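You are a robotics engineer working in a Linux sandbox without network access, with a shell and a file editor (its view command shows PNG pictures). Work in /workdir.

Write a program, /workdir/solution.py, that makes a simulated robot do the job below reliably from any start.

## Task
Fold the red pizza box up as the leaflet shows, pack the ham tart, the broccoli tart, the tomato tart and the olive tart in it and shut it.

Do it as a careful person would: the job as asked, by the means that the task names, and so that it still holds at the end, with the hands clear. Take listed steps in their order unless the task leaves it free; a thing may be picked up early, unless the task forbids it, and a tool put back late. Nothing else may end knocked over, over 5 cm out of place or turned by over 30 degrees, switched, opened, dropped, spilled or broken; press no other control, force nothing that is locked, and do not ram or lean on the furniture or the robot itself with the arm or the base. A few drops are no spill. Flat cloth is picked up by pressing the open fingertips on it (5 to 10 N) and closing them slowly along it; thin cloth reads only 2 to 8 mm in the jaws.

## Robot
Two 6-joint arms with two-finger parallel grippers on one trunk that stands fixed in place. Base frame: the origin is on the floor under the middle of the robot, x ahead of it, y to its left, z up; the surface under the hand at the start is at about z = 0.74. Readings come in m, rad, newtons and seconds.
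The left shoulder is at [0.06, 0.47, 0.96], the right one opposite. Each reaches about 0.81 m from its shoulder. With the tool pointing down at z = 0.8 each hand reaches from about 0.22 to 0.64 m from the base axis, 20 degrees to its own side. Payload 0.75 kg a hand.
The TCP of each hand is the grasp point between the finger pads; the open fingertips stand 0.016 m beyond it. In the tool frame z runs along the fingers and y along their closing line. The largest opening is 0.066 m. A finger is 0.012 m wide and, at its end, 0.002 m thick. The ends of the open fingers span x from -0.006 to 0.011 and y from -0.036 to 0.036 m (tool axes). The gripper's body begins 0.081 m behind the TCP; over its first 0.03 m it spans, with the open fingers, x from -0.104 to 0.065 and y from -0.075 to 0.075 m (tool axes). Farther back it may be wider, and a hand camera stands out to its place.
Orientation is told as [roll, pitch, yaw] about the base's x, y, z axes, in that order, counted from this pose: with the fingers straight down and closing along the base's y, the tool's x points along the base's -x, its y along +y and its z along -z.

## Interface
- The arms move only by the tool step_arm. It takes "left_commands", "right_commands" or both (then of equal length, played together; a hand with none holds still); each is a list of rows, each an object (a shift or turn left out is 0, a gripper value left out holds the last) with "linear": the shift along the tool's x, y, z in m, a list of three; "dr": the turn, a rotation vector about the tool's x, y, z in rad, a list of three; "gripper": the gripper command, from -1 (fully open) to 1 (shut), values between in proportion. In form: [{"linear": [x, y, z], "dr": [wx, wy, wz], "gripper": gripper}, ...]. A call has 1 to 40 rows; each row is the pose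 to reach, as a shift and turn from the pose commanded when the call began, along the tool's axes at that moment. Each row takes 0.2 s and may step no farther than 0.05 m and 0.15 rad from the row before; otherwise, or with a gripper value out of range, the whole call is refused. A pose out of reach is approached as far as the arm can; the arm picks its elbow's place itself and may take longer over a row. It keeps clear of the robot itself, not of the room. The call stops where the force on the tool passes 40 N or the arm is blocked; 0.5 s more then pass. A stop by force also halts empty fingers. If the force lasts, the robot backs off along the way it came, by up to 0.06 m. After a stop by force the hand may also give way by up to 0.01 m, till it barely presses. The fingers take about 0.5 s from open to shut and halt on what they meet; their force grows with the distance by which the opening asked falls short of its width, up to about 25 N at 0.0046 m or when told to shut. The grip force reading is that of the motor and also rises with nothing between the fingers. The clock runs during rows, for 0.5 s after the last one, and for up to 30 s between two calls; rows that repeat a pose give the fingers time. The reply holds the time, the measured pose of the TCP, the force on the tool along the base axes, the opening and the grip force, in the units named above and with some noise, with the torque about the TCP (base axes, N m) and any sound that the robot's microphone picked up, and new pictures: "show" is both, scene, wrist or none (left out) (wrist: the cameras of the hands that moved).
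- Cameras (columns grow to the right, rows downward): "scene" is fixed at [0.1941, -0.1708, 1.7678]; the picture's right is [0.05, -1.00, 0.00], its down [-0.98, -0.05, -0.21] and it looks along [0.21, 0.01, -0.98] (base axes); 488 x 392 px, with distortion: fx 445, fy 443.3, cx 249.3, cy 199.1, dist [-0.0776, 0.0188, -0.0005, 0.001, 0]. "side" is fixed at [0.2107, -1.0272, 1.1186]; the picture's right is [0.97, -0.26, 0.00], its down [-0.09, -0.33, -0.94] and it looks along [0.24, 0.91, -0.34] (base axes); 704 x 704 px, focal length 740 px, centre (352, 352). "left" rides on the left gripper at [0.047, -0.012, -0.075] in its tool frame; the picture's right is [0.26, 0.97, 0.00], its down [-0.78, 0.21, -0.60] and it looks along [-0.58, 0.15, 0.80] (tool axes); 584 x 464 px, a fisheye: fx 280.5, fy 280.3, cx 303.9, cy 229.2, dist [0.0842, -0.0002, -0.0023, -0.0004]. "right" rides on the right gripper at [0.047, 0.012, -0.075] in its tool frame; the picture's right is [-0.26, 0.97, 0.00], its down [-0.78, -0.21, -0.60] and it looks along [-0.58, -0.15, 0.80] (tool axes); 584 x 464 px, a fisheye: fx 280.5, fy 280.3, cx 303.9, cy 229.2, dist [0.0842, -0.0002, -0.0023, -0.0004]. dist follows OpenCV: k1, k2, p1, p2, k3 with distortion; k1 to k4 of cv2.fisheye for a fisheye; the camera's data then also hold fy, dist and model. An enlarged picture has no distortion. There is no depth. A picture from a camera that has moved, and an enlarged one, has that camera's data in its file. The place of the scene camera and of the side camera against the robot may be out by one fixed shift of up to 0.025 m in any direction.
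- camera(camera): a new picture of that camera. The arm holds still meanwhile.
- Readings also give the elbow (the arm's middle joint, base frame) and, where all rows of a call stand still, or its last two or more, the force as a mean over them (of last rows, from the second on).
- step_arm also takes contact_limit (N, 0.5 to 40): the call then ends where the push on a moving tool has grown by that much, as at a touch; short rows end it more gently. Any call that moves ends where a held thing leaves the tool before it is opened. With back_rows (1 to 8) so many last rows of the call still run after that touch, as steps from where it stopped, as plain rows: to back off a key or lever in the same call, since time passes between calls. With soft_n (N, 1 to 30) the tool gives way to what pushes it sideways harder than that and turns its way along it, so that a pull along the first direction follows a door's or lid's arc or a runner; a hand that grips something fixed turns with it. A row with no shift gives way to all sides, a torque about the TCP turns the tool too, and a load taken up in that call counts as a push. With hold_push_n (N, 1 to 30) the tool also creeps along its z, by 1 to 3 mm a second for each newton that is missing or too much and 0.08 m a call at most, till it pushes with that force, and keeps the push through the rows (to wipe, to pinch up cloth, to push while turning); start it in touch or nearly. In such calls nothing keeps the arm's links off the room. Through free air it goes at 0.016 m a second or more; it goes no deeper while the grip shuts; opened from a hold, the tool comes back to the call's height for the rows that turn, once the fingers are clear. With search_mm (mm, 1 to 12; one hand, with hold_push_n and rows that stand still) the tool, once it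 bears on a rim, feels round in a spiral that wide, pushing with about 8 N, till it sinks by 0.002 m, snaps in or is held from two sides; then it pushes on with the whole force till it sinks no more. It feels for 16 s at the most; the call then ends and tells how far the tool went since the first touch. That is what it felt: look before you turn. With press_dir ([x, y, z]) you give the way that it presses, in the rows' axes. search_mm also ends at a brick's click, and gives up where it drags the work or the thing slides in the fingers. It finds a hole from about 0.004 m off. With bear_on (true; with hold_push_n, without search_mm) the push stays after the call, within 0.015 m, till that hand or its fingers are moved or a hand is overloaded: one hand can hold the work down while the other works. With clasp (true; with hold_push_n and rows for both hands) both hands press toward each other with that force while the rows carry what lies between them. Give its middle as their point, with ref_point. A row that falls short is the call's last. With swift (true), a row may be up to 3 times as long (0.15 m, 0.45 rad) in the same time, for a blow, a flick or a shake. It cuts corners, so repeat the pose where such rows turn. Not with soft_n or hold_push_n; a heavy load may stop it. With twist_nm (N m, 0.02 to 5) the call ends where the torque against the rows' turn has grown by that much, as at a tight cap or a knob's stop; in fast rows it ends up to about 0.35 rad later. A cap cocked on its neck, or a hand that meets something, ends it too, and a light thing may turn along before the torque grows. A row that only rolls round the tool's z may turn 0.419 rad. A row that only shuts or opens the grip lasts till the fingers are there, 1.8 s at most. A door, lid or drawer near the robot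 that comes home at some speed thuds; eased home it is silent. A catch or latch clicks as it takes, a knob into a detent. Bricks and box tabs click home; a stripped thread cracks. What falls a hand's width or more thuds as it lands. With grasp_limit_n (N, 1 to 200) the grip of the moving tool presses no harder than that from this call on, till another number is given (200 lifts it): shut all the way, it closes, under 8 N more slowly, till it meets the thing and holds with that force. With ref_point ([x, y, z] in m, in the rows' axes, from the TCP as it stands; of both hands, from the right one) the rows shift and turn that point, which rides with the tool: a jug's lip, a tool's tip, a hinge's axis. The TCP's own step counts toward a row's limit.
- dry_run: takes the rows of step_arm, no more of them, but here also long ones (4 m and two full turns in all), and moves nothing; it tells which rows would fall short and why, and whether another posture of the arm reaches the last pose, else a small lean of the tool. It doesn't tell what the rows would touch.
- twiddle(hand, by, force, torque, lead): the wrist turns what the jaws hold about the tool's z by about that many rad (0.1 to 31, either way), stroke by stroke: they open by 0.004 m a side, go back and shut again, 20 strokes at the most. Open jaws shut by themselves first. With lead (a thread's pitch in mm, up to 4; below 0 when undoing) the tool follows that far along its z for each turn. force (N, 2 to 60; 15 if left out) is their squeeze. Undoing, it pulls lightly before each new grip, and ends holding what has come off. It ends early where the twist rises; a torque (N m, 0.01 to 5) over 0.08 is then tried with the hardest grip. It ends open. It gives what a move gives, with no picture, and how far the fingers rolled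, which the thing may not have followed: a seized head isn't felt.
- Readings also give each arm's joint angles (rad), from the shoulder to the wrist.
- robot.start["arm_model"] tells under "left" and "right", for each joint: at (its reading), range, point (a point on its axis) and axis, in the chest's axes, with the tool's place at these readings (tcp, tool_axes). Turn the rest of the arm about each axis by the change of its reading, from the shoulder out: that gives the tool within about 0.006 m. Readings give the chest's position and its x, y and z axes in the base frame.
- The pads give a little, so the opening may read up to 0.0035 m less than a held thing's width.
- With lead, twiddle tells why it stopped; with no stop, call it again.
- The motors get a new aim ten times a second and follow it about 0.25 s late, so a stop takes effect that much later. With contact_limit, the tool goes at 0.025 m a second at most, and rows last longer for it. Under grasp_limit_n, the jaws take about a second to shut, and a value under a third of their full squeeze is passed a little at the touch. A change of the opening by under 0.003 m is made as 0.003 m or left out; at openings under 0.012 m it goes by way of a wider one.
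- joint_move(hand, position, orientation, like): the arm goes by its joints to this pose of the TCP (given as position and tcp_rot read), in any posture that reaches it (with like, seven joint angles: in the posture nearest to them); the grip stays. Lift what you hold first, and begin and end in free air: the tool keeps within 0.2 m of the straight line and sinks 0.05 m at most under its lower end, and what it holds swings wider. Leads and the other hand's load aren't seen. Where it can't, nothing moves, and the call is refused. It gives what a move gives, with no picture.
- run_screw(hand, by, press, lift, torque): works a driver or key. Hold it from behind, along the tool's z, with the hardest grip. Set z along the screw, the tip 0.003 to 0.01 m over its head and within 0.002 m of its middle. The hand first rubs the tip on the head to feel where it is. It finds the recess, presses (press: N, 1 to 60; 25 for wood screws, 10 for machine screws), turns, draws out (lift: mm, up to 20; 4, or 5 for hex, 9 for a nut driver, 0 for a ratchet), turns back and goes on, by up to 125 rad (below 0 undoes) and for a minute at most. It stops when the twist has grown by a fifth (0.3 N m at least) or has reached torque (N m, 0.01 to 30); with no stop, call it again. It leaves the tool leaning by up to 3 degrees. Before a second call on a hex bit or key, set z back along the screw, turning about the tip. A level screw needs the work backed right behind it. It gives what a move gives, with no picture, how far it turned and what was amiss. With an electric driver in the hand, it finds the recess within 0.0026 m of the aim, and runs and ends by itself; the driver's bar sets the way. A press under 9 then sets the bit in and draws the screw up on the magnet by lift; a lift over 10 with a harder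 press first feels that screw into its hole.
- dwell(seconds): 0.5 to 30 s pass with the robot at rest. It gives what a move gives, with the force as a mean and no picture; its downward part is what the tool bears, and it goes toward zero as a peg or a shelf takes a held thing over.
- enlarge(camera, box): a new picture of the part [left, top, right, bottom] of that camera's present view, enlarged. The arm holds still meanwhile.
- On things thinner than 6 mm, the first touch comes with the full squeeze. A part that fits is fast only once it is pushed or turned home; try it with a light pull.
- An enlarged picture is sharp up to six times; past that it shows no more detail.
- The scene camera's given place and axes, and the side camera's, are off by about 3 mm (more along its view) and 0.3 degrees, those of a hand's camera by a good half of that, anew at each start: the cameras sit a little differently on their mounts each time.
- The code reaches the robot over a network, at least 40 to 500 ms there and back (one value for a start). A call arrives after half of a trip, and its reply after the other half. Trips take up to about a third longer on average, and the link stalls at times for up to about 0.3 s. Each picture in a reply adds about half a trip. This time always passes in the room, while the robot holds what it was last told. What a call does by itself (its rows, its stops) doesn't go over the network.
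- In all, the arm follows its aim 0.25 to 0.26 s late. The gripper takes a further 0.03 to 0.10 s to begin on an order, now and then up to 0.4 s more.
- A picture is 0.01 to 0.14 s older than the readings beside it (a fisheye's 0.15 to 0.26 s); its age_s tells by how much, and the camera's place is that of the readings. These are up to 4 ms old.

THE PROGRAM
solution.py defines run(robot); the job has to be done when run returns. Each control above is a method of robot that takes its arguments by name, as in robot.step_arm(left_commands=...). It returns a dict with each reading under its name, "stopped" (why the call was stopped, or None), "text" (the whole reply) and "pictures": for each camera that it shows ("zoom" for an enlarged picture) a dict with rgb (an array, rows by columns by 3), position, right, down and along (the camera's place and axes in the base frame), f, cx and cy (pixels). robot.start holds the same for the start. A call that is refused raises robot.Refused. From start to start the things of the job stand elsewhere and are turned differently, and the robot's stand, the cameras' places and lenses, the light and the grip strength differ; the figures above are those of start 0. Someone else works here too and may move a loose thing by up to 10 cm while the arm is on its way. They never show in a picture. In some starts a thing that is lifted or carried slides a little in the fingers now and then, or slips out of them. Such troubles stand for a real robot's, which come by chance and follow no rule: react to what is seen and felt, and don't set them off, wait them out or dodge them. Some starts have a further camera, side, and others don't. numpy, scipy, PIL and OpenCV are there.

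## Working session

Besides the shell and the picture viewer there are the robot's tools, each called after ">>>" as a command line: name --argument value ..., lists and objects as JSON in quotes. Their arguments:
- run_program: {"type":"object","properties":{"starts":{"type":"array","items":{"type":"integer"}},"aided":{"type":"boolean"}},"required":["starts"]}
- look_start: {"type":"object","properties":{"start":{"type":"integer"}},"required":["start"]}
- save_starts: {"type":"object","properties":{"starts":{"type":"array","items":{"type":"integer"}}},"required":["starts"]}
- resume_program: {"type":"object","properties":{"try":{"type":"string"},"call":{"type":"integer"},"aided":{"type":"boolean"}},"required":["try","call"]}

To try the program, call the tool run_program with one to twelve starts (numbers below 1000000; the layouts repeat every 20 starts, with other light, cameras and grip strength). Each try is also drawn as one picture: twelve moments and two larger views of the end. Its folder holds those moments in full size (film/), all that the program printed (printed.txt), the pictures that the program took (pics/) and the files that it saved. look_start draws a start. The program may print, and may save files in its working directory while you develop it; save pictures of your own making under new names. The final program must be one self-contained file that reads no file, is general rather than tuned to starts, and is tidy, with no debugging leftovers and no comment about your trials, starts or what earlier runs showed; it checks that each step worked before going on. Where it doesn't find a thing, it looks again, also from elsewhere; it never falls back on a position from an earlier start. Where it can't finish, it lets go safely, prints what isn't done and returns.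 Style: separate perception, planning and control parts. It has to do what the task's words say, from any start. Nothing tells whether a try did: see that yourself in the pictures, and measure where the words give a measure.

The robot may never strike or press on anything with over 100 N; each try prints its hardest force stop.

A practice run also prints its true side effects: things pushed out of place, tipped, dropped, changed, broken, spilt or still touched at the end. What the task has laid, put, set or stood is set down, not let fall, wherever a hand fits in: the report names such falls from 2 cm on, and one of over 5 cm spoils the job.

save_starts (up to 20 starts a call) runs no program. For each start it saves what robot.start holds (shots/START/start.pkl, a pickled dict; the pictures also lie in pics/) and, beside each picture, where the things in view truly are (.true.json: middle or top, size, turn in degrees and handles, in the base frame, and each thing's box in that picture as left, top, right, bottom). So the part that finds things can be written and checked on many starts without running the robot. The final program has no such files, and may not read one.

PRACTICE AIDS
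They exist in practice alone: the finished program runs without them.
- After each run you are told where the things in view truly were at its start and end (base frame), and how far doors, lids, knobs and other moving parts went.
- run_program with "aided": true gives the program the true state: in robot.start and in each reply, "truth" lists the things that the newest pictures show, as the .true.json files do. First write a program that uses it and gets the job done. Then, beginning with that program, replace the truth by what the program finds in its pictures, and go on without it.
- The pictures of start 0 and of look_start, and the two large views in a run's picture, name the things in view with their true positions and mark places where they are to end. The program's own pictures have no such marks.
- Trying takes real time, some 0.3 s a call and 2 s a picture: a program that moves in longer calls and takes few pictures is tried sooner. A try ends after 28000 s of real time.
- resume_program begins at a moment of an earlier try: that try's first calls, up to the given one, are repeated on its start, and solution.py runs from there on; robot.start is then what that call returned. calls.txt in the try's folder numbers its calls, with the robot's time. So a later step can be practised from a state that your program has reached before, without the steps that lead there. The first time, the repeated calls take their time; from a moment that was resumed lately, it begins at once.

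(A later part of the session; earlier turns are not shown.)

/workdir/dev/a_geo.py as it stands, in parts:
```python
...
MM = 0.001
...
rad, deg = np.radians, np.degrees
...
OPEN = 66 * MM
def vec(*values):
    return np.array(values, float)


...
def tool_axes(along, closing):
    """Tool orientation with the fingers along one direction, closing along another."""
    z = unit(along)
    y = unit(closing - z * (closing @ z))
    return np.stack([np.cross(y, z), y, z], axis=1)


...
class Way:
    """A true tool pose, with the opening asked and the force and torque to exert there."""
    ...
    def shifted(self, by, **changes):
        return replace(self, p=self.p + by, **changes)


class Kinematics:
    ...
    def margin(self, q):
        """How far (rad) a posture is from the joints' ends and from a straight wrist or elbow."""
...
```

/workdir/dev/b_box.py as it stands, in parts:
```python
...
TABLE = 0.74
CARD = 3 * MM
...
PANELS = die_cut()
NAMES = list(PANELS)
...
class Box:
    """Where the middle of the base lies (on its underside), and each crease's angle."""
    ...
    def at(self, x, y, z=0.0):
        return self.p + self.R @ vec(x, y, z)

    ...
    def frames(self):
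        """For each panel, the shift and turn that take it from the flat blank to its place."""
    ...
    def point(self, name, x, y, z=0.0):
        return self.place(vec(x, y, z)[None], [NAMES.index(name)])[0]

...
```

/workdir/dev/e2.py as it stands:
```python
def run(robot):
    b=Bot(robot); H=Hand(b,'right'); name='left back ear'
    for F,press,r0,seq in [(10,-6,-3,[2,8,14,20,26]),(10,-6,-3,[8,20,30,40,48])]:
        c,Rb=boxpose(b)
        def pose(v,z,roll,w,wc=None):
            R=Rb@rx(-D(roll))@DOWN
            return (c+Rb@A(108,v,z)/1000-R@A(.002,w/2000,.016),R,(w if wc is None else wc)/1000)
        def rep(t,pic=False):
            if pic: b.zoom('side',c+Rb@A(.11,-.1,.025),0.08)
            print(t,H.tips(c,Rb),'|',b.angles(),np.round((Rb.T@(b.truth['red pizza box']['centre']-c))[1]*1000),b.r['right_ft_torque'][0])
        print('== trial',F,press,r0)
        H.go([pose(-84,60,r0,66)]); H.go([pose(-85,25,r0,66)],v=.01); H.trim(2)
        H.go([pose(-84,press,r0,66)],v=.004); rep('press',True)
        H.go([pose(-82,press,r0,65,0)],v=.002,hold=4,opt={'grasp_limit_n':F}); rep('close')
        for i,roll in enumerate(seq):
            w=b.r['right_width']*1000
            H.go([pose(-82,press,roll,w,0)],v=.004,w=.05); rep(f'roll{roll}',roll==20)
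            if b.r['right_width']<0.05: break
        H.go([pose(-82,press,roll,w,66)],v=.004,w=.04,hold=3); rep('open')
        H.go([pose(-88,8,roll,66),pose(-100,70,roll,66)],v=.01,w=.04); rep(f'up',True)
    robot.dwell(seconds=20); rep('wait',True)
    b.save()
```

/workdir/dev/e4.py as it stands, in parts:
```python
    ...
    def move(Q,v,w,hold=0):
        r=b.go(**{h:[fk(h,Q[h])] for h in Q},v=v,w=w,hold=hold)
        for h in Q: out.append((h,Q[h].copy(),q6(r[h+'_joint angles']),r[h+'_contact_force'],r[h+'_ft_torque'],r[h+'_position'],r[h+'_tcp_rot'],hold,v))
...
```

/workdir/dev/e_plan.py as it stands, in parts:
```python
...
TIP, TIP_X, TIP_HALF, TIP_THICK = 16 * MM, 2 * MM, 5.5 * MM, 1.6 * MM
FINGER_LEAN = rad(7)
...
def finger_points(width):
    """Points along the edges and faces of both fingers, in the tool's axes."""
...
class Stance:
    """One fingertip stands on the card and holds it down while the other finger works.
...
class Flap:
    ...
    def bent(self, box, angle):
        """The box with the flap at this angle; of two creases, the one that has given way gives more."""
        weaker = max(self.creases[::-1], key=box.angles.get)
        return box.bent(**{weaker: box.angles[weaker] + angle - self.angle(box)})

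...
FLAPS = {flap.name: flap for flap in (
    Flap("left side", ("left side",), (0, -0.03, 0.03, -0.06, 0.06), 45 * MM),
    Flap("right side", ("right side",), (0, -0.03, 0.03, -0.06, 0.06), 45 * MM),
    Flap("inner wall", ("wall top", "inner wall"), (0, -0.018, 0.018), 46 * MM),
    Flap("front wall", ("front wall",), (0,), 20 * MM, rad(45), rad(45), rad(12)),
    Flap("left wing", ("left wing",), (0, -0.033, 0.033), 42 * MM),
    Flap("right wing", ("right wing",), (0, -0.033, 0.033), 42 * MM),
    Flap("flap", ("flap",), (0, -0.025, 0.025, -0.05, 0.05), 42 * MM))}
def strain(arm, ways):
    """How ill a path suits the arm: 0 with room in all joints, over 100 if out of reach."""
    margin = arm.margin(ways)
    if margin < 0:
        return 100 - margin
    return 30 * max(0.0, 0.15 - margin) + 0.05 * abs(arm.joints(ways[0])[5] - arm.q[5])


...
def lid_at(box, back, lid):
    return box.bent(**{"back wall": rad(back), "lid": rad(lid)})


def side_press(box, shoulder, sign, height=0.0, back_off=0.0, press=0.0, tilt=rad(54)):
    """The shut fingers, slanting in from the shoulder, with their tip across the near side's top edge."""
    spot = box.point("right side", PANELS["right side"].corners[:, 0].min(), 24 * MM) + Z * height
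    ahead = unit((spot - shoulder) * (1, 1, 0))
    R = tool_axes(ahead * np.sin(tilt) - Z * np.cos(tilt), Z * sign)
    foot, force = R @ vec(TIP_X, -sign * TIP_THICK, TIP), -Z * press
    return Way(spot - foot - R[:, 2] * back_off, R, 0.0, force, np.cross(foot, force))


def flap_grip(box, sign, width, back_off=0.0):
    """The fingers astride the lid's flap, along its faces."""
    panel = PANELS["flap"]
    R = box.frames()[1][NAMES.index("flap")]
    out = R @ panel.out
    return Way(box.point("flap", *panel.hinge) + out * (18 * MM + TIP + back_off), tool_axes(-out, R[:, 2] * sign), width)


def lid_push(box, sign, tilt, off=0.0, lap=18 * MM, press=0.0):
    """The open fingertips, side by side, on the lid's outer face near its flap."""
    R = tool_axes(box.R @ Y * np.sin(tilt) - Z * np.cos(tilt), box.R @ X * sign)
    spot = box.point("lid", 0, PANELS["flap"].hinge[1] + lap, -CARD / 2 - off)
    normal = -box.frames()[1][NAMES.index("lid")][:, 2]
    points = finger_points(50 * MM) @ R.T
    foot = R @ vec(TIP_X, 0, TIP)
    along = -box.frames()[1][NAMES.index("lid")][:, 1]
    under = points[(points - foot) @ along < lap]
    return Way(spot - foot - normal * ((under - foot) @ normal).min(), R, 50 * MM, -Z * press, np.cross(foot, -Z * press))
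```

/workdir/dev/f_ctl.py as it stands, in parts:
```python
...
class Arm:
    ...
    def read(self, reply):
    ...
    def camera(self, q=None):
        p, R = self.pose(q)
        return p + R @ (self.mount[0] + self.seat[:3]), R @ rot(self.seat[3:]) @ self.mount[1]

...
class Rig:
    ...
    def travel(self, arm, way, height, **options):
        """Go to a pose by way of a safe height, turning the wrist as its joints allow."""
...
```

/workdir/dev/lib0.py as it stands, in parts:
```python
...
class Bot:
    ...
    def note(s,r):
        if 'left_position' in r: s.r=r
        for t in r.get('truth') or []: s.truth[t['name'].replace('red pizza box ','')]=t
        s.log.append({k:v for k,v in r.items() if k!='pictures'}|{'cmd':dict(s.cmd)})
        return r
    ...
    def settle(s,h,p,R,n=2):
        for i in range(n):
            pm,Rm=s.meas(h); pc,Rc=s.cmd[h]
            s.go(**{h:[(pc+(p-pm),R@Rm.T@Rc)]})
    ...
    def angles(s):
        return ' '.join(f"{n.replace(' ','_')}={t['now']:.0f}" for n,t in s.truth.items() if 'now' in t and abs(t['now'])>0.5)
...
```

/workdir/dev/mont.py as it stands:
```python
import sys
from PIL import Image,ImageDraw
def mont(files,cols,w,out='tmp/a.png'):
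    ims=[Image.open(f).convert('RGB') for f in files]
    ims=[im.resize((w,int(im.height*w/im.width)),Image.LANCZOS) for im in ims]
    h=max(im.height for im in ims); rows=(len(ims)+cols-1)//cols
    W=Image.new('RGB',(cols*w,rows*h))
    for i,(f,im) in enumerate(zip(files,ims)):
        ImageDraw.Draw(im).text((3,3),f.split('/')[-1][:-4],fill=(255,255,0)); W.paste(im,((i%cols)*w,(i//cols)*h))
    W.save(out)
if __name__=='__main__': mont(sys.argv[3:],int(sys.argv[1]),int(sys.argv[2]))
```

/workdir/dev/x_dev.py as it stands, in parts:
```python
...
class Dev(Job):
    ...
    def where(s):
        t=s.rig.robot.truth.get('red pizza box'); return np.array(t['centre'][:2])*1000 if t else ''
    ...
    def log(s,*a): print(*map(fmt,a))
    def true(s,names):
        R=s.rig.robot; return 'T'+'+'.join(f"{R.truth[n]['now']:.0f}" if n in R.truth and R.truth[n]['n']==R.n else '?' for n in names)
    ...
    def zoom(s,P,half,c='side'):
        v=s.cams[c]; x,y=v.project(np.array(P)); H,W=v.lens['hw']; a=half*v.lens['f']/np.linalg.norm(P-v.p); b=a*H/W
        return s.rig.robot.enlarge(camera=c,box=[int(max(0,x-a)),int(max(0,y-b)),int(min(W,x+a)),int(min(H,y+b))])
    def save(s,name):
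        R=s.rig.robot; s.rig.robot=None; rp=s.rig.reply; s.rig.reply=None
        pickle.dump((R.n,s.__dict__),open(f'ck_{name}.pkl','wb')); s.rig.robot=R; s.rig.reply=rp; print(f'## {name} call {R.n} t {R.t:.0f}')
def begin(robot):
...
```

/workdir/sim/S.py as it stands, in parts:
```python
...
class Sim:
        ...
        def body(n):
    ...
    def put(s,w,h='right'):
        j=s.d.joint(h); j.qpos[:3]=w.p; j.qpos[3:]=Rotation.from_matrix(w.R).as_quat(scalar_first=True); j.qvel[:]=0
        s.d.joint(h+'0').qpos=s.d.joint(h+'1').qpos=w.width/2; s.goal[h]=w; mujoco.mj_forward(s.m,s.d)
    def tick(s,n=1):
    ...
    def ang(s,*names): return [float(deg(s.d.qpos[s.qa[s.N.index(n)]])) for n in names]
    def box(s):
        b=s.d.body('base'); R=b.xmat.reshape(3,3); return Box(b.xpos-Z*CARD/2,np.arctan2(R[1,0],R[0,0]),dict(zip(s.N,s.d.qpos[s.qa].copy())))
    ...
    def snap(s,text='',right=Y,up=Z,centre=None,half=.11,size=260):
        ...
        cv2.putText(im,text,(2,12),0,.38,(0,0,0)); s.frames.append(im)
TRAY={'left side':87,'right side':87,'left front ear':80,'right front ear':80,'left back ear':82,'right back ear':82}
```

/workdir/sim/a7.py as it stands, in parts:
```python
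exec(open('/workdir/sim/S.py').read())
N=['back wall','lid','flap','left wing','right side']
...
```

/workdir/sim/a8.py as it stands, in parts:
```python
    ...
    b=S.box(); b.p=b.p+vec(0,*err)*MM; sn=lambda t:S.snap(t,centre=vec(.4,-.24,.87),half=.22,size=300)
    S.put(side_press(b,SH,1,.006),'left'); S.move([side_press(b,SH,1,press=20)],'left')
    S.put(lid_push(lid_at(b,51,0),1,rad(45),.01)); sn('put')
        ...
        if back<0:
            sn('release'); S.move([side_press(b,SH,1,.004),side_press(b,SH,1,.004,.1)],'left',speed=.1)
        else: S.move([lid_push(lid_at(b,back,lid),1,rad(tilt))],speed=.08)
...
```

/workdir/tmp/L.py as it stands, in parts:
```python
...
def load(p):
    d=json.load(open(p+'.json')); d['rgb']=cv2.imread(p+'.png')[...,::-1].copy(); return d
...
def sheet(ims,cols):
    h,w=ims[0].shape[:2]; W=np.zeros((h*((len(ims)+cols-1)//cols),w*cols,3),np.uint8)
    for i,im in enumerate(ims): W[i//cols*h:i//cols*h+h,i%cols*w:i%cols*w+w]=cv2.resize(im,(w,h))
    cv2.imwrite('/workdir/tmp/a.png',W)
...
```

View /workdir/tmp/a.png

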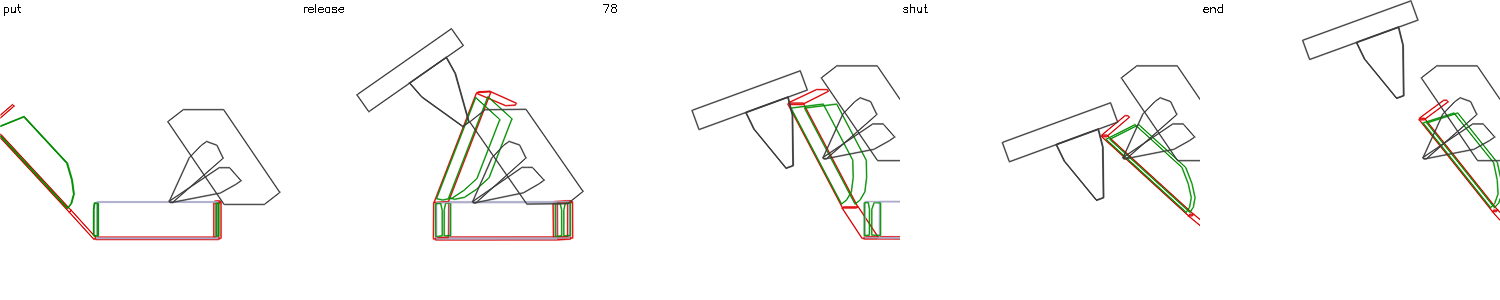

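```bash
cd /workdir && python3 - <<'E'
s=open('dev/e_plan.py').read()
i=s.index('def side_press'); k=s.index('def flap_grip')
s=s[:i]+'''def side_hold(box, width, back_off=0.0, press=0.0, tilt=rad(50)):
    """The fingers, slanting in from the front with the camera below, astride the side nearer to the robot."""
    R = tool_axes(-box.R @ Y * np.sin(tilt) - Z * np.cos(tilt), box.R @ X)
    spot = box.point("right side", PANELS["right side"].hinge[0] - 44 * MM, 33 * MM)
    foot, force = R @ vec(TIP_X, 0, TIP), -Z * press
    return Way(spot - foot - R[:, 2] * back_off, R, width, force, np.cross(foot, force))


'''+s[k:]
open('dev/e_plan.py','w').write(s)
s=open('sim/a8.py').read()
s=s.replace("S.put(side_press(b,SH,1,.006),'left'); S.move([side_press(b,SH,1,press=20)],'left')","S.put(side_hold(b,.02),'left'); S.move([side_hold(b,0.),side_hold(b,0.,press=16)],'left')")
s=s.replace("S.move([side_press(b,SH,1,.004),side_press(b,SH,1,.004,.1)],'left',speed=.1)","S.move([side_hold(b,0.),side_hold(b,.012),side_hold(b,.012,.1)],'left',speed=.1)")
open('sim/a8.py','w').write(s)
E
python3 sim/a8.py; python3 -c "
exec(open('/workdir/tmp/L.py').read())
print(side_hold(Box(vec(.4,-.2,.74),0),0).R*10)"
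```

```text
60 8 64+3+92+91+90 w50 F[-0.  0. -0.] box[ 0. -1. -0.] h0 [  0.   4. -15.]
75 12 79+6+92+91+89 w50 F[-0.  1.  0.] box[1. 0. 1.] h1 [ -0.   2. -15.]
90 12 90+11+92+91+89 w50 F[-0.  2. -0.] box[2. 2. 2.] h1 [ -1.   0. -15.]
90 28 91+27+92+91+89 w50 F[-0.  3. -1.] box[2. 2. 2.] h1 [ -1.  -1. -15.]
90 44 91+43+92+91+89 w50 F[-0.  3. -1.] box[1. 2. 2.] h1 [ -0.  -1. -15.]
-1 0 90+40+92+91+90 w50 F[ 0.  1. -3.] box[ 1. 18. -0.] h0 [-0. -0. -0.]
90 55 90+51+92+91+90 w50 F[ 0.  1. -3.] box[ 1. 18. -0.] h0 [-0. -0. -0.]
88 65 90+60+92+91+90 w50 F[ 0.  0. -3.] box[ 1. 18. -0.] h0 [-0. -0. -0.]
83 78 90+68+92+91+90 w50 F[ 0. -0. -3.] box[ 1. 18. -0.] h0 [-0.  0. -0.]
83 90 91+75+92+91+90 w50 F[  0.   7. -22.] box[ 1. 18. -0.] h0 [-0.  0. -0.]
88 90 91+75+92+91+90 w50 F[  0.  18. -39.] box[ 1. 19. -0.] h0 [-0.  0. -0.]
90 90 91+75+92+91+90 w50 F[  0.  21. -45.] box[ 1. 20. -0.] h0 [-0.  0. -0.]
end 54+40+92+91+90 w50 F[-0.  0. -0.] box[  0. 186.  -0.] h2
60 8 62+4+92+91+89 w50 F[-0.  0. -0.] box[3. 4. 3.] h4 [ 0.  3. -9.]
75 12 75+9+92+91+90 w50 F[-0.  1.  0.] box[4. 5. 4.] h4 [ 0.  3. -8.]
90 12 87+14+92+91+89 w50 F[0. 1. 0.] box[4. 6. 4.] h4 [-0.  2. -7.]
90 28 90+26+92+91+89 w50 F[ 1.  2. -0.] box[4. 5. 4.] h4 [-1.  1. -7.]
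90 44 89+32+85+91+91 w50 F[ -4.  31. -26.] box[2. 6. 5.] h3 [ -2. -11.  -9.]
-1 0 84+44+54+91+90 w50 F[ 0.  1. -2.] box[-2. 20. -0.] h2 [-0. -0. -0.]
90 55 86+54+54+91+90 w50 F[ 0.  1. -1.] box[-2. 20. -0.] h2 [-0. -0. -0.]
88 65 85+63+54+91+90 w50 F[ 0.  0. -2.] box[-2. 20. -0.] h2 [-0. -0. -0.]
83 78 86+70+54+91+90 w50 F[-0. -0. -2.] box[-2. 20. -0.] h2 [-0.  0. -0.]
83 90 88+82+54+91+90 w50 F[ 0. -0. -2.] box[-2. 20. -0.] h2 [-0.  0. -0.]
88 90 90+85+49+91+90 w50 F[ 0.  1. -2.] box[-2. 21. -0.] h2 [-0.  0. -0.]
90 90 91+86+41+91+90 w50 F[ 0.  4. -6.] box[-2. 21. -0.] h2 [-0.  0. -0.]
end 68+54+54+91+90 w50 F[-0.  0. -1.] box[-1. 40. 27.] h-0
60 8 63+4+92+91+89 w50 F[0. 0. 0.] box[ 1. -1. -0.] h1 [  0.   4. -11.]
75 12 78+8+92+91+89 w50 F[0. 1. 0.] box[2. 1. 1.] h2 [ -1.   2. -11.]
90 12 90+11+92+91+89 w50 F[0. 1. 0.] box[2. 1. 1.] h1 [ -1.   0. -11.]
90 28 90+26+92+91+89 w50 F[ 0.  2. -1.] box[1. 1. 2.] h1 [ -0.  -0. -10.]
90 44 90+42+92+91+89 w50 F[ 0.  2. -1.] box[1. 1. 2.] h1 [ -0.  -1. -10.]
-1 0 90+42+92+91+90 w50 F[ 0.  1. -2.] box[1. 1. 3.] h1 [-0. -0. -0.]
90 55 90+53+92+91+90 w50 F[ 1.  1. -2.] box[1. 1. 3.] h1 [-0. -0. -0.]
88 65 90+61+92+91+90 w50 F[ 1.  1. -2.] box[1. 1. 2.] h1 [-0. -0. -0.]
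83 78 90+70+92+91+90 w50 F[ 0. -0. -2.] box[ 1.  1. -0.] h1 [-0.  0. -0.]
83 90 90+75+92+91+90 w50 F[  0.   7. -23.] box[ 1.  1. -0.] h1 [-0.  0. -0.]
88 90 91+75+92+91+90 w50 F[  1.  19. -39.] box[ 0.  2. -0.] h1 [-0.  0. -0.]
90 90 91+75+92+91+90 w50 F[  1.  22. -46.] box[ 0.  2. -0.] h1 [-0.  0. -0.]
end 71+53+92+91+90 w50 F[ 0.  0. -1.] box[ 0. 22. 34.] h-0
[[ 0.  10.   0. ]
 [ 6.4  0.  -7.7]
 [-7.7  0.  -6.4]]
```

```bash
cd /workdir && python3 - <<'E'
s=open('dev/e_plan.py').read()
i=s.index('def lid_push'); s=s[:i]
s+='''def lid_push(box, sign, tilt, width=OPEN, off=0.0, press=0.0, lap=26 * MM):
    """One fingertip on the lid's outer face near the flap; the other, closing in, cages their corner."""
    axes = box.frames()[1][NAMES.index("lid")]
    R = Stance(box.p, box.R @ Y, sign).axes(tilt)
    overhang = box.angles["back wall"] + box.angles["lid"] + tilt + FINGER_LEAN - np.pi / 2
    spot = box.point("lid", -20 * MM, PANELS["flap"].hinge[1] + lap, -CARD / 2 - off)
    spot += axes[:, 2] * lap * np.tan(min(overhang, 0.0))
    return Way(spot - R @ vec(TIP_X, -sign * width / 2, TIP), R, width, -Z * press)


'''
open('dev/e_plan.py','w').write(s)
E
cat > sim/a8.py <<'E'
exec(open('/workdir/sim/S.py').read())
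N=['back wall','lid','flap']; SH=vec(.06,.47,.96)
rng=np.random.default_rng(0)
for i in range(10):
    sc,mu,muf=rng.uniform((.75,.45,.45),(1.3,.7,.7)); err=rng.uniform(-3,3,2); errl=rng.uniform(-3,3,3)
    S=Sim({**TRAY,'left side':90,'right side':90,'left front ear':90,'right front ear':90,'front wall':90,'wall top':90,'inner wall':90,'left wing':91,'right wing':91,'flap':91,'back wall':51},peak={'back wall':92},scale={'lid':sc},mu_c=.5,mu_t=mu,mu_f=muf,My=.4,lock=True); S.tick(50)
    S.m.body('base').mass+=.1
    b=S.box(); bl=replace(b,p=b.p+errl*MM); b.p=b.p+vec(0,*err)*MM; sn=lambda t:S.snap(t,centre=vec(.4,-.27,.9),half=.22,size=300)
    S.put(side_hold(bl,.02),'left'); S.move([side_hold(bl,0.),side_hold(bl,0.,press=16)],'left')
    S.put(lid_push(lid_at(b,51,0),1,rad(55),off=.01)); sn('put'); L=[]
    for back,lid,tilt,w,F in ((60,8,55,66,0),(75,12,52,66,0),(88,12,40,40,0),(90,25,25,31,2),(-1,0,0,0,0),(90,40,10,31,2),(89,55,-5,31,2),(87,70,-18,31,2),(85,81,-26,31,2),(85,86,-28,31,2),(88,85,-12,50,2),(90,90,-8,50,4)):
        if back<0:
            sn('release'); S.move([side_hold(bl,0.),side_hold(bl,.012),side_hold(bl,.012,.05),side_hold(bl,.012,.05).shifted(Y*.15)],'left',speed=.1)
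        else: S.move([lid_push(lid_at(b,back,lid),1,rad(tilt),w*MM,press=F)],speed=.08)
        if lid in (25,0,55,81,86,90): L.append('+'.join(f'{a:.0f}' for a in S.ang(*N))+f'/{S.force()[2]:.0f}/{(S.box().p[1]+.23)*1000:.0f}')
        if lid==81: sn('81')
        if lid==86: sn('86')
    sn('shut'); print(vec(sc*100,mu*100,muf*100,*err).round(),*L)
sheet(S.frames,5)
E
python3 sim/a8.py
```

```text
[110.  52.  46.  -3.   2.] 90+23+100/-2/-1 90+23+100/-3/1 89+53+104/-3/0 87+78+102/-3/-3 88+83+99/-2/-4 90+89+91/-2/-4
[105.  68.  65.  -3.   2.] 90+23+101/-2/0 90+23+100/-3/1 88+55+102/-3/1 87+78+103/-3/-2 88+82+101/-3/-3 90+89+91/-2/-3
[122.  59.  52.  -0.  -3.] 90+25+106/-3/-1 90+24+105/-4/0 90+54+105/-4/-0 87+79+103/-3/-1 88+84+101/-3/-1 90+91+91/-3/-1
[109.  55.  70.   3.   1.] 90+25+97/-1/-0 90+24+97/-3/2 90+53+99/-3/2 87+78+99/-3/1 88+83+96/-2/1 90+90+91/-2/1
[82. 63. 58. -1. -0.] 89+26+101/-2/-1 88+27+99/-3/-0 85+59+96/-2/-0 87+79+100/-2/-3 88+84+98/-2/-3 90+91+91/-2/-3
[106.  53.  60.  -1.  -1.] 90+24+104/-2/1 90+23+103/-4/2 88+56+103/-3/2 87+79+102/-2/-2 88+84+99/-2/-2 90+90+91/-2/-2
[80. 66. 65. -2.  2.] 89+25+98/-2/0 88+26+97/-2/1 85+59+96/-1/1 87+78+101/-2/-2 87+83+99/-2/-3 90+90+91/-2/-3
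[100.  65.  51.  -3.  -1.] 90+24+104/-3/-1 90+24+103/-4/-1 87+57+101/-3/-1 87+79+102/-2/-3 88+84+100/-2/-4 90+90+91/-2/-4
[91. 62. 50.  3. -1.] 90+26+99/-2/0 90+25+99/-3/1 89+56+97/-2/1 87+79+99/-2/1 88+84+97/-2/1 90+91+91/-2/1
[99. 69. 57. -0.  1.] 90+24+100/-2/-0 90+24+99/-3/-0 89+55+100/-2/-0 87+78+101/-3/-1 88+83+99/-2/-1 90+90+91/-2/-2
```

View /workdir/tmp/a.png

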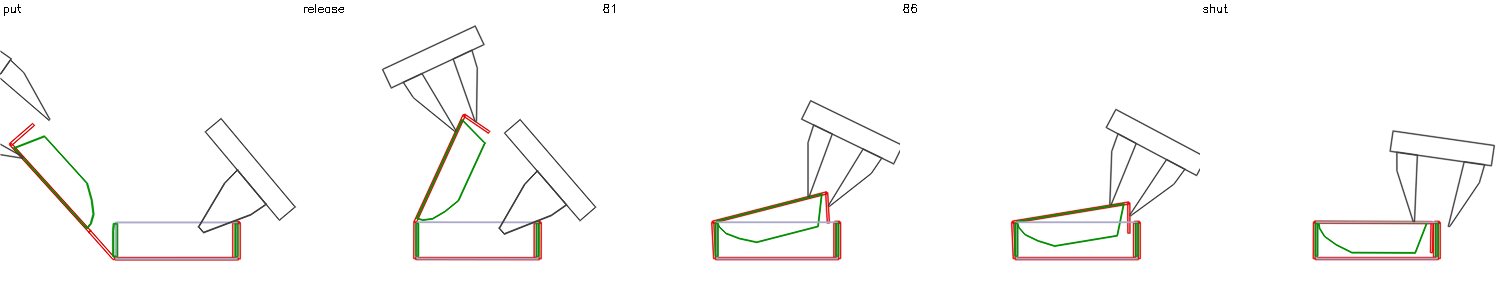

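```bash
cd /workdir && python3 - <<'E'
s=open('dev/e_plan.py').read()
i=s.index('def lid_push'); s=s[:i]
s+='''def lid_push(box, R, foot, width, off, press=0.0, lap=26 * MM):
    """A fingertip on the lid's outer face near the flap, or the finger's flank on the corner between them."""
    axes = box.frames()[1][NAMES.index("lid")]
    spot = box.point("lid", -20 * MM, PANELS["flap"].hinge[1] + lap, -CARD / 2 - off)
    points = finger_points(width)
    flank = (points[points[:, 1] * foot[1] >= 0] - foot) @ R.T @ axes
    return Way(spot - R @ foot - axes[:, 2] * flank[flank[:, 1] > -lap, 2].max(), R, width, -Z * press)


def lid_scoop(box, sign, off=0.0, tilt=rad(50)):
    """Both fingers, side by side, under the lid's far end."""
    R = tool_axes(box.R @ Y * np.sin(tilt) - Z * np.cos(tilt), box.R @ X * sign)
    return lid_push(box, R, vec(TIP_X, 0, TIP), 50 * MM, off, lap=18 * MM)


def lid_fork(box, sign, tilt, width=OPEN, off=0.0, press=0.0):
    """One fingertip on the lid; the other, closing in on the flap, cages their corner."""
    R = Stance(box.p, box.R @ Y, sign).axes(tilt)
    return lid_push(box, R, vec(TIP_X, -sign * width / 2, TIP), width, off, press)


'''
open('dev/e_plan.py','w').write(s)
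E
cat > dev/e19.py <<'E'
def run(robot):
    j=begin(robot); rig,arm,L=j.rig,j.right,j.left
    N=['back wall','lid','flap','left wing','right side']
    def rep(t,pic=False):
        if pic: rig.robot.camera(camera='side')
        j.log(t,j.true(N),j.where(),'R',(arm.pose()[0]-arm.goal.p)*1000,arm.width*1000,'L',(L.pose()[0]-L.goal.p)*1000,L.width*1000)
    b=j.box=j.box.bent(**{'right side':rad(90),'left side':rad(90)})
    j.zoom(vec(.66,-.22,.87),.17,'scene'); rep('start',1)
    rig.travel(L,side_hold(b,.02,.08),TABLE+.13,hold=0); rig.move(L,[side_hold(b,.02,.03)],speed=.014); rig.settle(L)
    rig.move(L,[side_hold(b,.02)],speed=.01); rig.move(L,[side_hold(b,0.)],hold=3); rig.move(L,[side_hold(b,0.,press=16)],hold=2); rep('held')
    sign=min((1,-1),key=lambda s:strain(arm,[flap_grip(lid_at(b,a,min(a,12)),s,0.) for a in (0,20,45)]))
    rig.travel(arm,flap_grip(b,sign,.025,.05),TABLE+.12,hold=0); rig.move(arm,[flap_grip(b,sign,.025)],speed=.014); rig.settle(arm)
    rig.move(arm,[flap_grip(b,sign,0.)],hold=3)
    rig.move(arm,[flap_grip(lid_at(b,a,min(a,12)),sign,0.) for a in range(0,46,5)],speed=.015); rep('lifted',1)
    rig.note(rig.robot.dwell(seconds=12))
    rig.move(arm,[flap_grip(lid_at(b,a,l),sign,0.) for a,l in ((38,9),(31,5),(24,1))],speed=.015,hold=0)
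    rig.move(arm,[flap_grip(lid_at(b,24,1),sign,.025,o) for o in (0,0,.07)],speed=.015); rep('let go',1); j.save('lift')
    arc=((14,0),(22,3),(32,8),(45,11),(60,12),(75,12),(90,14))
    sign=min((1,-1),key=lambda s:strain(arm,[lid_scoop(lid_at(b,*a),s) for a in arc])); j.log(sign,arm.margin([lid_scoop(lid_at(b,*a),sign) for a in arc]))
    rig.travel(arm,lid_scoop(lid_at(b,*arc[0]),sign).shifted(-b.R@Y*.045),TABLE+.2,hold=0)
    for a in arc: rig.move(arm,[lid_scoop(lid_at(b,*a),sign)],speed=.015,hold=0); rep(a,a[0] in (22,90))
    rig.note(rig.robot.dwell(seconds=15))
    rig.move(arm,[lid_scoop(lid_at(b,*a),sign) for a in ((75,8),(60,3),(42,0))],speed=.02); rep('back',1); j.save('up')
    P=((60,8,68,66,0),(75,12,52,66,0),(88,12,40,40,0),(90,25,25,31,2),(90,40,10,31,2),(89,55,-5,31,2),(87,70,-18,31,2),(85,81,-26,31,2),(85,86,-28,31,2),(88,85,-12,50,2),(90,90,-8,50,4),(90,90,-8,50,12))
    path=lambda s:[lid_fork(lid_at(b,50,0),s,rad(78),off=.04)]+[lid_fork(lid_at(b,k,l),s,rad(t),w*MM,press=F) for k,l,t,w,F in P]
    sign=min((1,-1),key=lambda s:strain(arm,path(s))); j.log(sign,arm.margin(path(sign))); W=path(sign)
    rig.move(arm,[arm.goal.shifted(-Y*.06)],hold=0); rig.travel(arm,W[0].shifted(-Y*.04),0,hold=0); rig.move(arm,[W[0]]); rig.settle(arm)
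    for p,w in zip(P,W[1:]):
        rig.move(arm,[w],speed=.012,hold=0); rep(p[:2],p[1] in (25,81,86,90))
        if p[1]==25:
            j.save('caged')
            rig.move(L,[side_hold(b,0.),side_hold(b,.012),side_hold(b,.012),side_hold(b,.012,.05),side_hold(b,.012,.05).shifted(Y*.2+Z*.03)],speed=.02); rep('left off')
    j.zoom(b.at(0,.03,.04),.13)
    rig.note(rig.robot.dwell(seconds=15)); j.save('shut')
    for h in (.005,.02,.06): rig.move(arm,[replace(w,force=0*Z).shifted(Z*h)],speed=.006); rep(h,1)
    rig.note(rig.robot.dwell(seconds=30)); rep('end',1)
E
./mk e19.py runs/048_start0/ck_f90.pkl; cat tmp/dry.py | head -40
```

```text
# smoke test: a perfect robot that replays start-0 pictures
import sys,os,runpy,pickle,numpy as np
from scipy.spatial.transform import Rotation as Ro
os.makedirs('/workdir/tmp/dry',exist_ok=True); os.chdir('/workdir/tmp/dry')
G=runpy.run_path('/workdir/solution.py'); st=pickle.load(open('/workdir/shots/0/start.pkl','rb'))
class R:
    start=st; Refused=RuntimeError
    def __getattr__(s,k): return lambda **a: dict(st,stopped=None)
j=G['begin'](R()); j.find_blank(); j.save('x'); print('ok')
j.look=lambda *a:None; j.log=lambda *a:None
exec(sys.argv[1],dict(G,j=j))
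```

```bash
cd /workdir && cat > tmp/dry2.py <<'E'
# smoke test: a robot that goes exactly where it is told
import sys,os,runpy,pickle,numpy as np
from scipy.spatial.transform import Rotation as Ro
os.makedirs('/workdir/tmp/dry',exist_ok=True); os.chdir('/workdir/tmp/dry')
G={'__name__':'solx'}; exec(open('/workdir/solution.py').read(),G); st=pickle.load(open('/workdir/shots/0/start.pkl','rb'))
D=G['TOOL_DOWN']
class R:
    Refused=RuntimeError
    def __init__(s): s.start=s.r=dict(st,stopped=None,text='')
    def get(s,h): return np.array(s.r[h+'_position']),Ro.from_euler('xyz',s.r[h+'_tcp_rot']).as_matrix()@D
    def set(s,h,p,M): s.r=dict(s.r,**{h+'_position':list(p),h+'_tcp_rot':list(Ro.from_matrix(M@D).as_euler('xyz'))})
    def step_arm(s,**a):
        for h in ('left','right'):
            if h+'_commands' in a:
                c=a[h+'_commands'][-1]; p,M=s.get(h); s.set(h,p+M@c['linear'],M@Ro.from_rotvec(c['dr']).as_matrix()); s.r[h+'_width']=(1-c['gripper'])*.033; s.r['time']+=.2*len(a[h+'_commands'])+.5
        return s.r
    def joint_move(s,hand,position,orientation): s.r=dict(s.r,**{hand+'_position':position,hand+'_tcp_rot':orientation}); return s.r
    def __getattr__(s,k): return lambda **a: s.r
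r=R()
if 'STATE' in G:
    j=G['begin'](r)
    for a in (j.left,j.right): r.set(a.side,a.read_p,a.read_R)
    r.start=r.r
G['Dev'].look=lambda *a,**k:None
G['run'](r)
E
python3 tmp/dry2.py | cut -c1-60 | grep -v '^('
```

```text
Traceback (most recent call last):
  File "/workdir/tmp/dry2.py", line 25, in <module>
    G['run'](r)
    ~~~~~~~~^^^
  File "<string>", line 1294, in run
  File "<string>", line 1286, in begin
AttributeError: Can't get attribute 'Rig' on <module 'sol'>
```

```bash
cd /workdir && sed -i "s/'solx'/'sol'/" tmp/dry2.py && sed -i "s/^G={/import types; sys.modules['sol']=types.ModuleType('sol'); G={/" tmp/dry2.py && python3 tmp/dry2.py | cut -c1-60 | grep -v '^('
```

```text
start T?+?+?+?+?  R [-1.5  0.9 -0.9] 66.0 L [-1.1 -0.1  0.2]
held T?+?+?+?+?  R [-1.5  0.9 -0.9] 66.0 L [ -7.1  10.4 -34.
lifted T?+?+?+?+?  R [ -2.2   2.7 -10. ] 0.0 L [ -7.1  10.4 
let go T?+?+?+?+?  R [-1.5  2.7 -1.2] 25.0 L [ -7.1  10.4 -3
## lift call 586 t 31
1 0.6
back T?+?+?+?+?  R [ -4.7   0.9 -11.8] 50.0 L [ -7.1  10.4 -
## up call 599 t 47
1 0.4
## caged call 610 t 64
left off T?+?+?+?+?  R [-0.8  2.7 -7.6] 31.0 L [-0.2 -0.6  1
## shut call 625 t 76
0.0 T?+?+?+?+?  R [-3.   8.7 11.3] 50.0 L [-0.2 -0.6  1.7] 1
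0.0 T?+?+?+?+?  R [-2.2  8.7 12.1] 50.0 L [-0.2 -0.6  1.7] 1
0.1 T?+?+?+?+?  R [-2.   6.9 12.3] 50.0 L [-0.2 -0.6  1.7] 1
end T?+?+?+?+?  R [-2.   6.9 12.3] 50.0 L [-0.2 -0.6  1.7] 1
```

>>> resume_program --try "048_start0" --call 564 --aided true

```text
start 0: the program ran to its end; ended at 1641 s after 64 calls; force stops 2, the hardest at 43 N; side effects: quiche box lid is still touched; picture: runs/050_start0/film.png
truly, at the start (base frame, m): red pizza box middle [0.376, -0.22, 0.741], turned -171.0 degrees; ham tart middle [0.365, 0.156, 0.758], turned 80.0 degrees; red pizza box inside top [0.376, -0.221, 0.743], turned -171.0 degrees; broccoli tart middle [0.377, 0.021, 0.759], turned 151.0 degrees; tomato tart middle [0.457, 0.164, 0.759], turned 106.0 degrees; olive tart middle [0.536, -0.019, 0.756], turned -139.0 degrees; red pizza box front wall middle [0.358, -0.103, 0.741], turned to -0.0 degrees (shut 90.0, open 0.0); red pizza box wall top middle [0.354, -0.073, 0.741], turned to -0.0 degrees (shut 90.0, open 0.0); red pizza box right front ear middle [0.247, -0.121, 0.741], turned to -0.0 degrees (shut 90.0, open 0.0); red pizza box inner wall middle [0.349, -0.044, 0.741], turned to -0.0 degrees (shut 90.0, open 0.0); red pizza box right side middle [0.264, -0.237, 0.741], turned to 0.0 degrees (shut 90.0, open 0.0); serving slate middle [0.46, 0.085, 0.744], turned -90.0 degrees; red pizza box left front ear middle [0.47, -0.087, 0.741], turned to -0.0 degrees (shut 90.0, open 0.0); red pizza box left side middle [0.488, -0.203, 0.741], turned to 0.0 degrees (shut 90.0, open 0.0); red pizza box back wall middle [0.394, -0.337, 0.741], turned to -0.0 degrees (shut 90.0, open 0.0); red pizza box right back ear middle [0.282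, -0.353, 0.741], turned to 0.0 degrees (shut 90.0, open 0.0)
truly, at the end (base frame, m): red pizza box middle [0.409, -0.238, 0.742], turned 178.0 degrees; ham tart middle [0.365, 0.156, 0.758], turned 80.0 degrees; red pizza box inside top [0.409, -0.24, 0.743], turned 178.0 degrees; broccoli tart middle [0.377, 0.021, 0.759], turned 151.0 degrees; tomato tart middle [0.457, 0.164, 0.759], turned 106.0 degrees; olive tart middle [0.543, -0.015, 0.756], turned -144.0 degrees; red pizza box lid flap middle [0.412, -0.165, 0.835], turned to 91.7 degrees (shut 90.0, open 0.0); red pizza box wall top middle [0.412, -0.15, 0.795], turned to 88.5 degrees (shut 90.0, open 0.0); red pizza box inner wall middle [0.412, -0.154, 0.769], turned to 90.7 degrees (shut 90.0, open 0.0); red pizza box front wall middle [0.412, -0.146, 0.768], turned to 89.5 degrees (shut 90.0, open 0.0); red pizza box right front ear middle [0.355, -0.148, 0.768], turned to 89.6 degrees (shut 90.0, open 0.0); red pizza box lid middle [0.409, -0.253, 0.825], turned to 73.5 degrees (shut 90.0, open 0.0); red pizza box left front ear middle [0.47, -0.152, 0.768], turned to 89.6 degrees (shut 90.0, open 0.0); red pizza box right lid wing middle [0.328, -0.24, 0.807], turned to 91.5 degrees (shut 90.0, open 0.0); red pizza box left lid wing middle [0.491, -0.245, 0.807], turned to 90.7 degrees (shut 90.0, open 0.0); red pizza box right side middle [0.323, -0.235, 0.768], turned to 89.5 degrees (shut 90.0, open 0.0)
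truly, parts that move: red pizza box front wall turns from 90 (shut) to 0 (open) degrees: -0 at the start, -0.1 to 91.3 on the way, 89.5 at the end; red pizza box wall top turns from 90 (shut) to 0 (open) degrees: -0 at the start, -0 to 94.9 on the way, 88.5 at the end; red pizza box right front ear turns from 90 (shut) to 0 (open) degrees: -0 at the start, -27.8 to 134.4 on the way, 89.6 at the end; red pizza box inner wall turns from 90 (shut) to 0 (open) degrees: -0 at the start, -0 to 154.1 on the way, 90.7 at the end; red pizza box right side turns from 90 (shut) to 0 (open) degrees: 0 at the start, 0 to 148.2 on the way, 89.5 at the end; red pizza box left front ear turns from 90 (shut) to 0 (open) degrees: -0 at the start, -47 to 133.2 on the way, 89.6 at the end; red pizza box left side turns from 90 (shut) to 0 (open) degrees: 0 at the start, 0 to 151.4 on the way, 89.8 at the end; red pizza box back wall turns from 90 (shut) to 0 (open) degrees: -0 at the start, -1.7 to 85.3 on the way, 85.3 at the end
.9] 66.0 L [-1.1 -0.1  0.2] 65.6
held T-0+?+92+?+90 [ 411. -234.] R [-1.2  0.7 -0.9] 66.0 L [ 0.3  0.  -2.1] 1.8
lifted T?+28+87+91+89 [ 411. -234.] R [-1.1  1.3 -2.9] 2.0 L [-0.4  0.  -1.9] 2.0
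let go T?+8+89+?+89 [ 411. -234.] R [-0.6 -0.5 -0.9] 24.8 L [-0.1  0.2 -2.1] 2.0
## lift call 583 t 1513
1 0.6
(14, 0) T?+8+89+91+89 [ 411. -234.] R [-0.6 -0.8 -2.6] 49.8 L [-0.   0.3 -2.1] 1.8
(22, 3) T?+10+89+91+89 [ 411. -234.] R [-0.4 -0.8 -2.7] 49.8 L [-0.   0.3 -2.1] 1.8
(32, 8) T?+18+89+91+89 [ 411. -234.] R [ 0.6 -1.3 -2.2] 49.8 L [-0.   0.3 -2.1] 1.8
(45, 11) T?+33+89+91+89 [ 411. -234.] R [ 0.1 -2.6 -2. ] 49.8 L [-0.1  0.3 -2.1] 1.8
(60, 12) T?+31+89+91+89 [ 411. -234.] R [-0.1 -2.  -0.9] 49.8 L [-0.1  0.3 -2.1] 1.8
(75, 12) T?+31+89+91+89 [ 411. -234.] R [ 0.4 -2.2 -0.5] 49.8 L [-0.1  0.3 -2.1] 1.8
(90, 14) T?+31+89+91+89 [ 411. -234.] R [ 0.1 -1.1  0.9] 49.8 L [-0.1  0.3 -2.1] 1.8
back T?+12+89+91+89 [ 411. -234.] R [-1.5  1.3  0.1] 49.8 L [-0.1  0.3 -2.1] 1.8
## up call 596 t 1551
1 0.4
(60, 8) T?+16+89+91+89 [ 411. -234.] R [ 0.  -1.2 -0.1] 65.0 L [-0.1  0.3 -2.2] 1.8
(75, 12) T?+21+89+91+89 [ 411. -234.] R [-0.4 -1.5 -1.3] 65.0 L [-0.1  0.3 -2.2] 1.8
(88, 12) T?+24+89+91+89 [ 411. -234.] R [-0.3 -2.  -1.9] 40.2 L [-0.1  0.3 -2.2] 1.8
(90, 25) T?+31+102+91+89 [ 411. -234.] R [ 0.4 -1.4 -0.2] 31.2 L [-0.1  0.3 -2.2] 1.8
## caged call 605 t 1568
left off T85+31+106+91+89 [ 411. -233.] R [ 0.7 -0.6 -1.2] 29.2 L [-0.2 -1.7 -0.5] 12.0
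(90, 40) T?+39+110+91+89 [ 411. -233.] R [ 0.3 -0.7  0.9] 29.2 L [-0.2 -1.6 -0.5] 12.0
(89, 55) T?+53+113+91+89 [ 410. -234.] R [-0.1 -0.4  0.5] 29.2 L [-0.2 -1.6 -0.5] 12.0
(87, 70) T?+67+112+91+89 [ 410. -236.] R [-0.7 -0.8  0.2] 29.4 L [-0.1 -1.6 -0.5] 12.0
(85, 81) T?+76+111+91+89 [ 410. -238.] R [-1.1  0.  -0.5] 29.4 L [-0.1 -1.6 -0.5] 12.0
(85, 86) T?+82+109+91+89 [ 410. -238.] R [-0.9 -0.2 -0.8] 29.4 L [-0.1 -1.6 -0.5] 12.0
(88, 85) T?+84+95+91+89 [ 410. -238.] R [-1.  -0.5 -3.8] 49.8 L [-0.1 -1.6 -0.5] 12.0
(90, 90) T?+90+92+91+89 [ 410. -238.] R [-0.7 -0.1 -2.3] 49.8 L [-0.1 -1.6 -0.5] 12.0
(90, 90) T?+92+91+91+90 [ 410. -238.] R [-2.2 -1.  -5.9] 49.8 L [-0.1 -1.6 -0.5] 12.0
## shut call 620 t 1603
0.0 T?+90+91+91+90 [ 409. -238.] R [-2.3 -1.3 -3.1] 49.8 L [-0.2 -1.6 -0.5] 12.0
0.0 T?+86+91+91+90 [ 409. -238.] R [-1.2 -0.7 -2.8] 49.8 L [-0.2 -1.6 -0.5] 12.0
0.1 T?+74+92+91+90 [ 409. -238.] R [-0.8 -1.5 -2.1] 49.8 L [-0.2 -1.6 -0.5] 12.0
end T?+74+92+91+90 [ 409. -238.] R [-0.8 -1.4 -2. ] 49.8 L [-0.2 -1.5 -0.4] 12.0
```

```bash
cd /workdir; ls runs/050_start0/pics | grep png | tail -22 | tr '\n' ' '; python3 dev/mont.py 3 480 $(ls runs/050_start0/pics/*zoom.png | tail -2) $(ls runs/050_start0/pics/*side.png | tail -9 | sed -n '1p;2p;3p;9p')
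```

```text
622_right.png 623_zoom.png 624_side.png 638_side.png 642_side.png 646_side.png 652_side.png 656_side.png 665_side.png 671_side.png 673_side.png 676_side.png 678_side.png 679_zoom.png 682_side.png 684_side.png 686_side.png 689_side.png 
```

View /workdir/tmp/a.png

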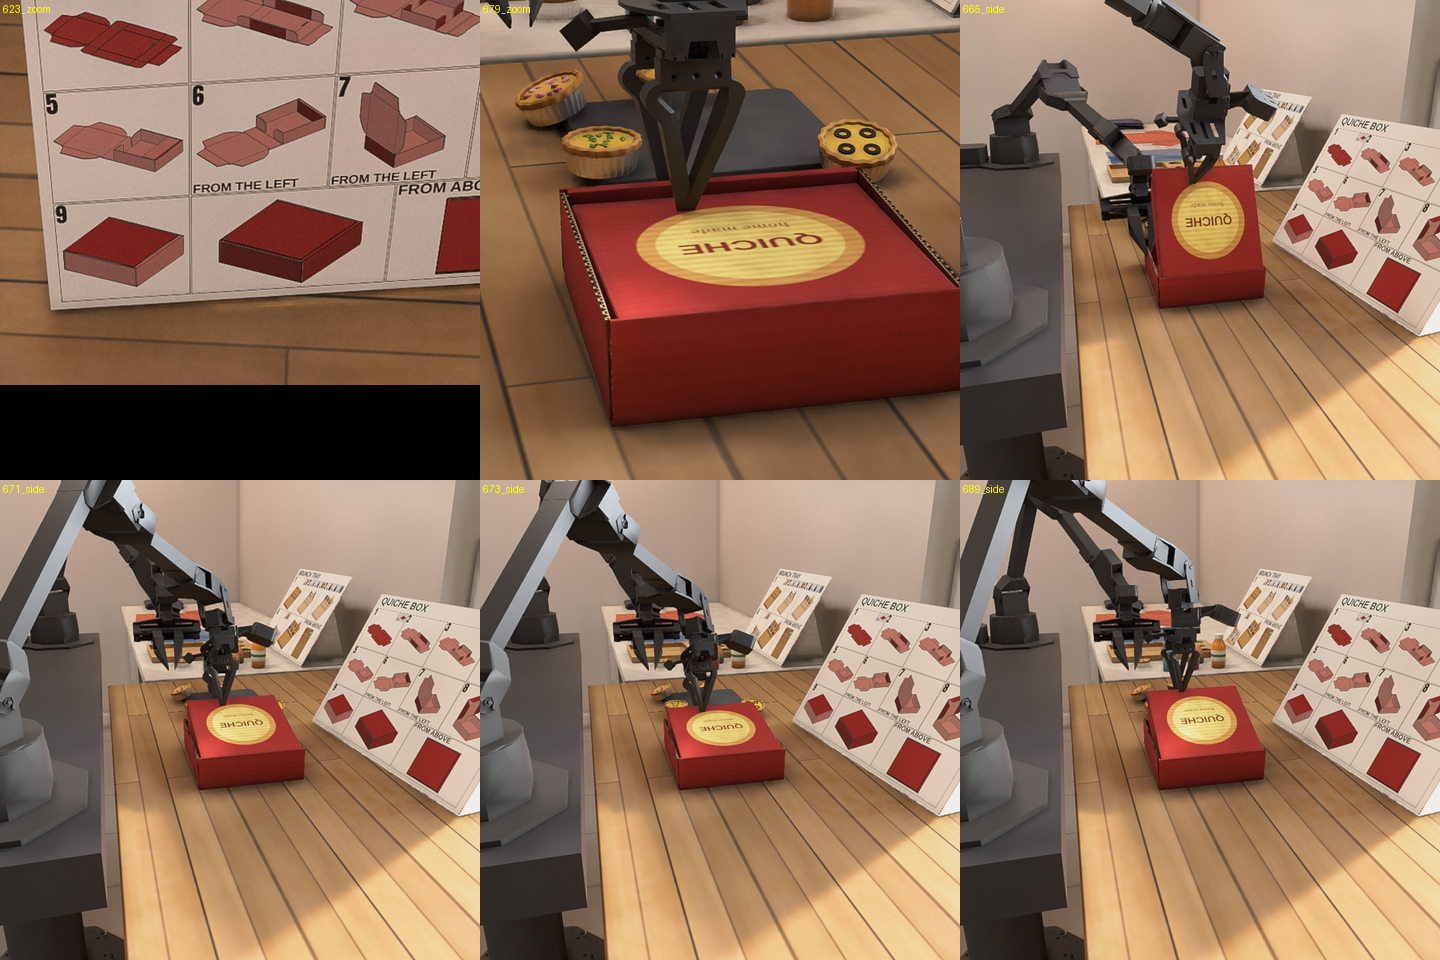

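```bash
cd /workdir
cat > dev/e20.py <<'E'
def run(robot):
    j=begin(robot); rig,arm,L=j.rig,j.right,j.left
    N=['back wall','lid','flap','left wing','right side','left back ear','right back ear']
    def rep(t,pic=False):
        if pic: rig.robot.camera(camera=pic)
        j.log(t,j.true(N),j.where(),'R',(arm.pose()[0]-arm.goal.p)*1000,arm.force)
    b=replace(j.box,p=j.box.p+vec(-.001,-.004,0))
    for c in ('scene','left','right'): rep(c,c)
    w=lid_fork(lid_at(b,90,90),1,rad(-8),50*MM,press=4)
    v=b.R@Y
    rig.move(arm,[w.shifted(v*.004),w.shifted(v*.016)],speed=.003); rep('fwd','right')
    rig.move(arm,[w.shifted(v*.016-Z*.010,force=-Z*15)],speed=.003,hold=4); rep('deep','right')
    rig.move(arm,[w.shifted(v*.026-Z*.010,force=-Z*15+v*8)],speed=.003,hold=4); rep('deep fwd','right')
    rig.move(arm,[w.shifted(v*.016),w.shifted(-v*.09,force=-Z*9)],speed=.006,hold=4); rep('rear','right')
    for d in (.08,.07,.06): rig.move(arm,[w.shifted(-v*d,force=-Z*10+v*4)],speed=.003,hold=4); rep(d*100,'right')
    rig.travel(L,Way(vec(.25,-.13,.86),tool_axes(vec(.35,-.6,-.7),X+.5*Y)),.9); rep('L','left')
    rig.move(arm,[w.shifted(-v*d+Z*.015,force=0*Z)],speed=.003,hold=4); rep('up','left')
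    rig.move(arm,[w.shifted(-v*.15+Z*.08,force=0*Z)],speed=.005,hold=4); rep('up','left'); rep('up','side')
E
./mk e20.py runs/050_start0/ck_shut.pkl; python3 tmp/dry2.py | tail -1
```

```text
up T?+?+?+?+?+?+?  R [ 0.9 -0.4  6.7] [ 0.5 -0.4  0.2]
```

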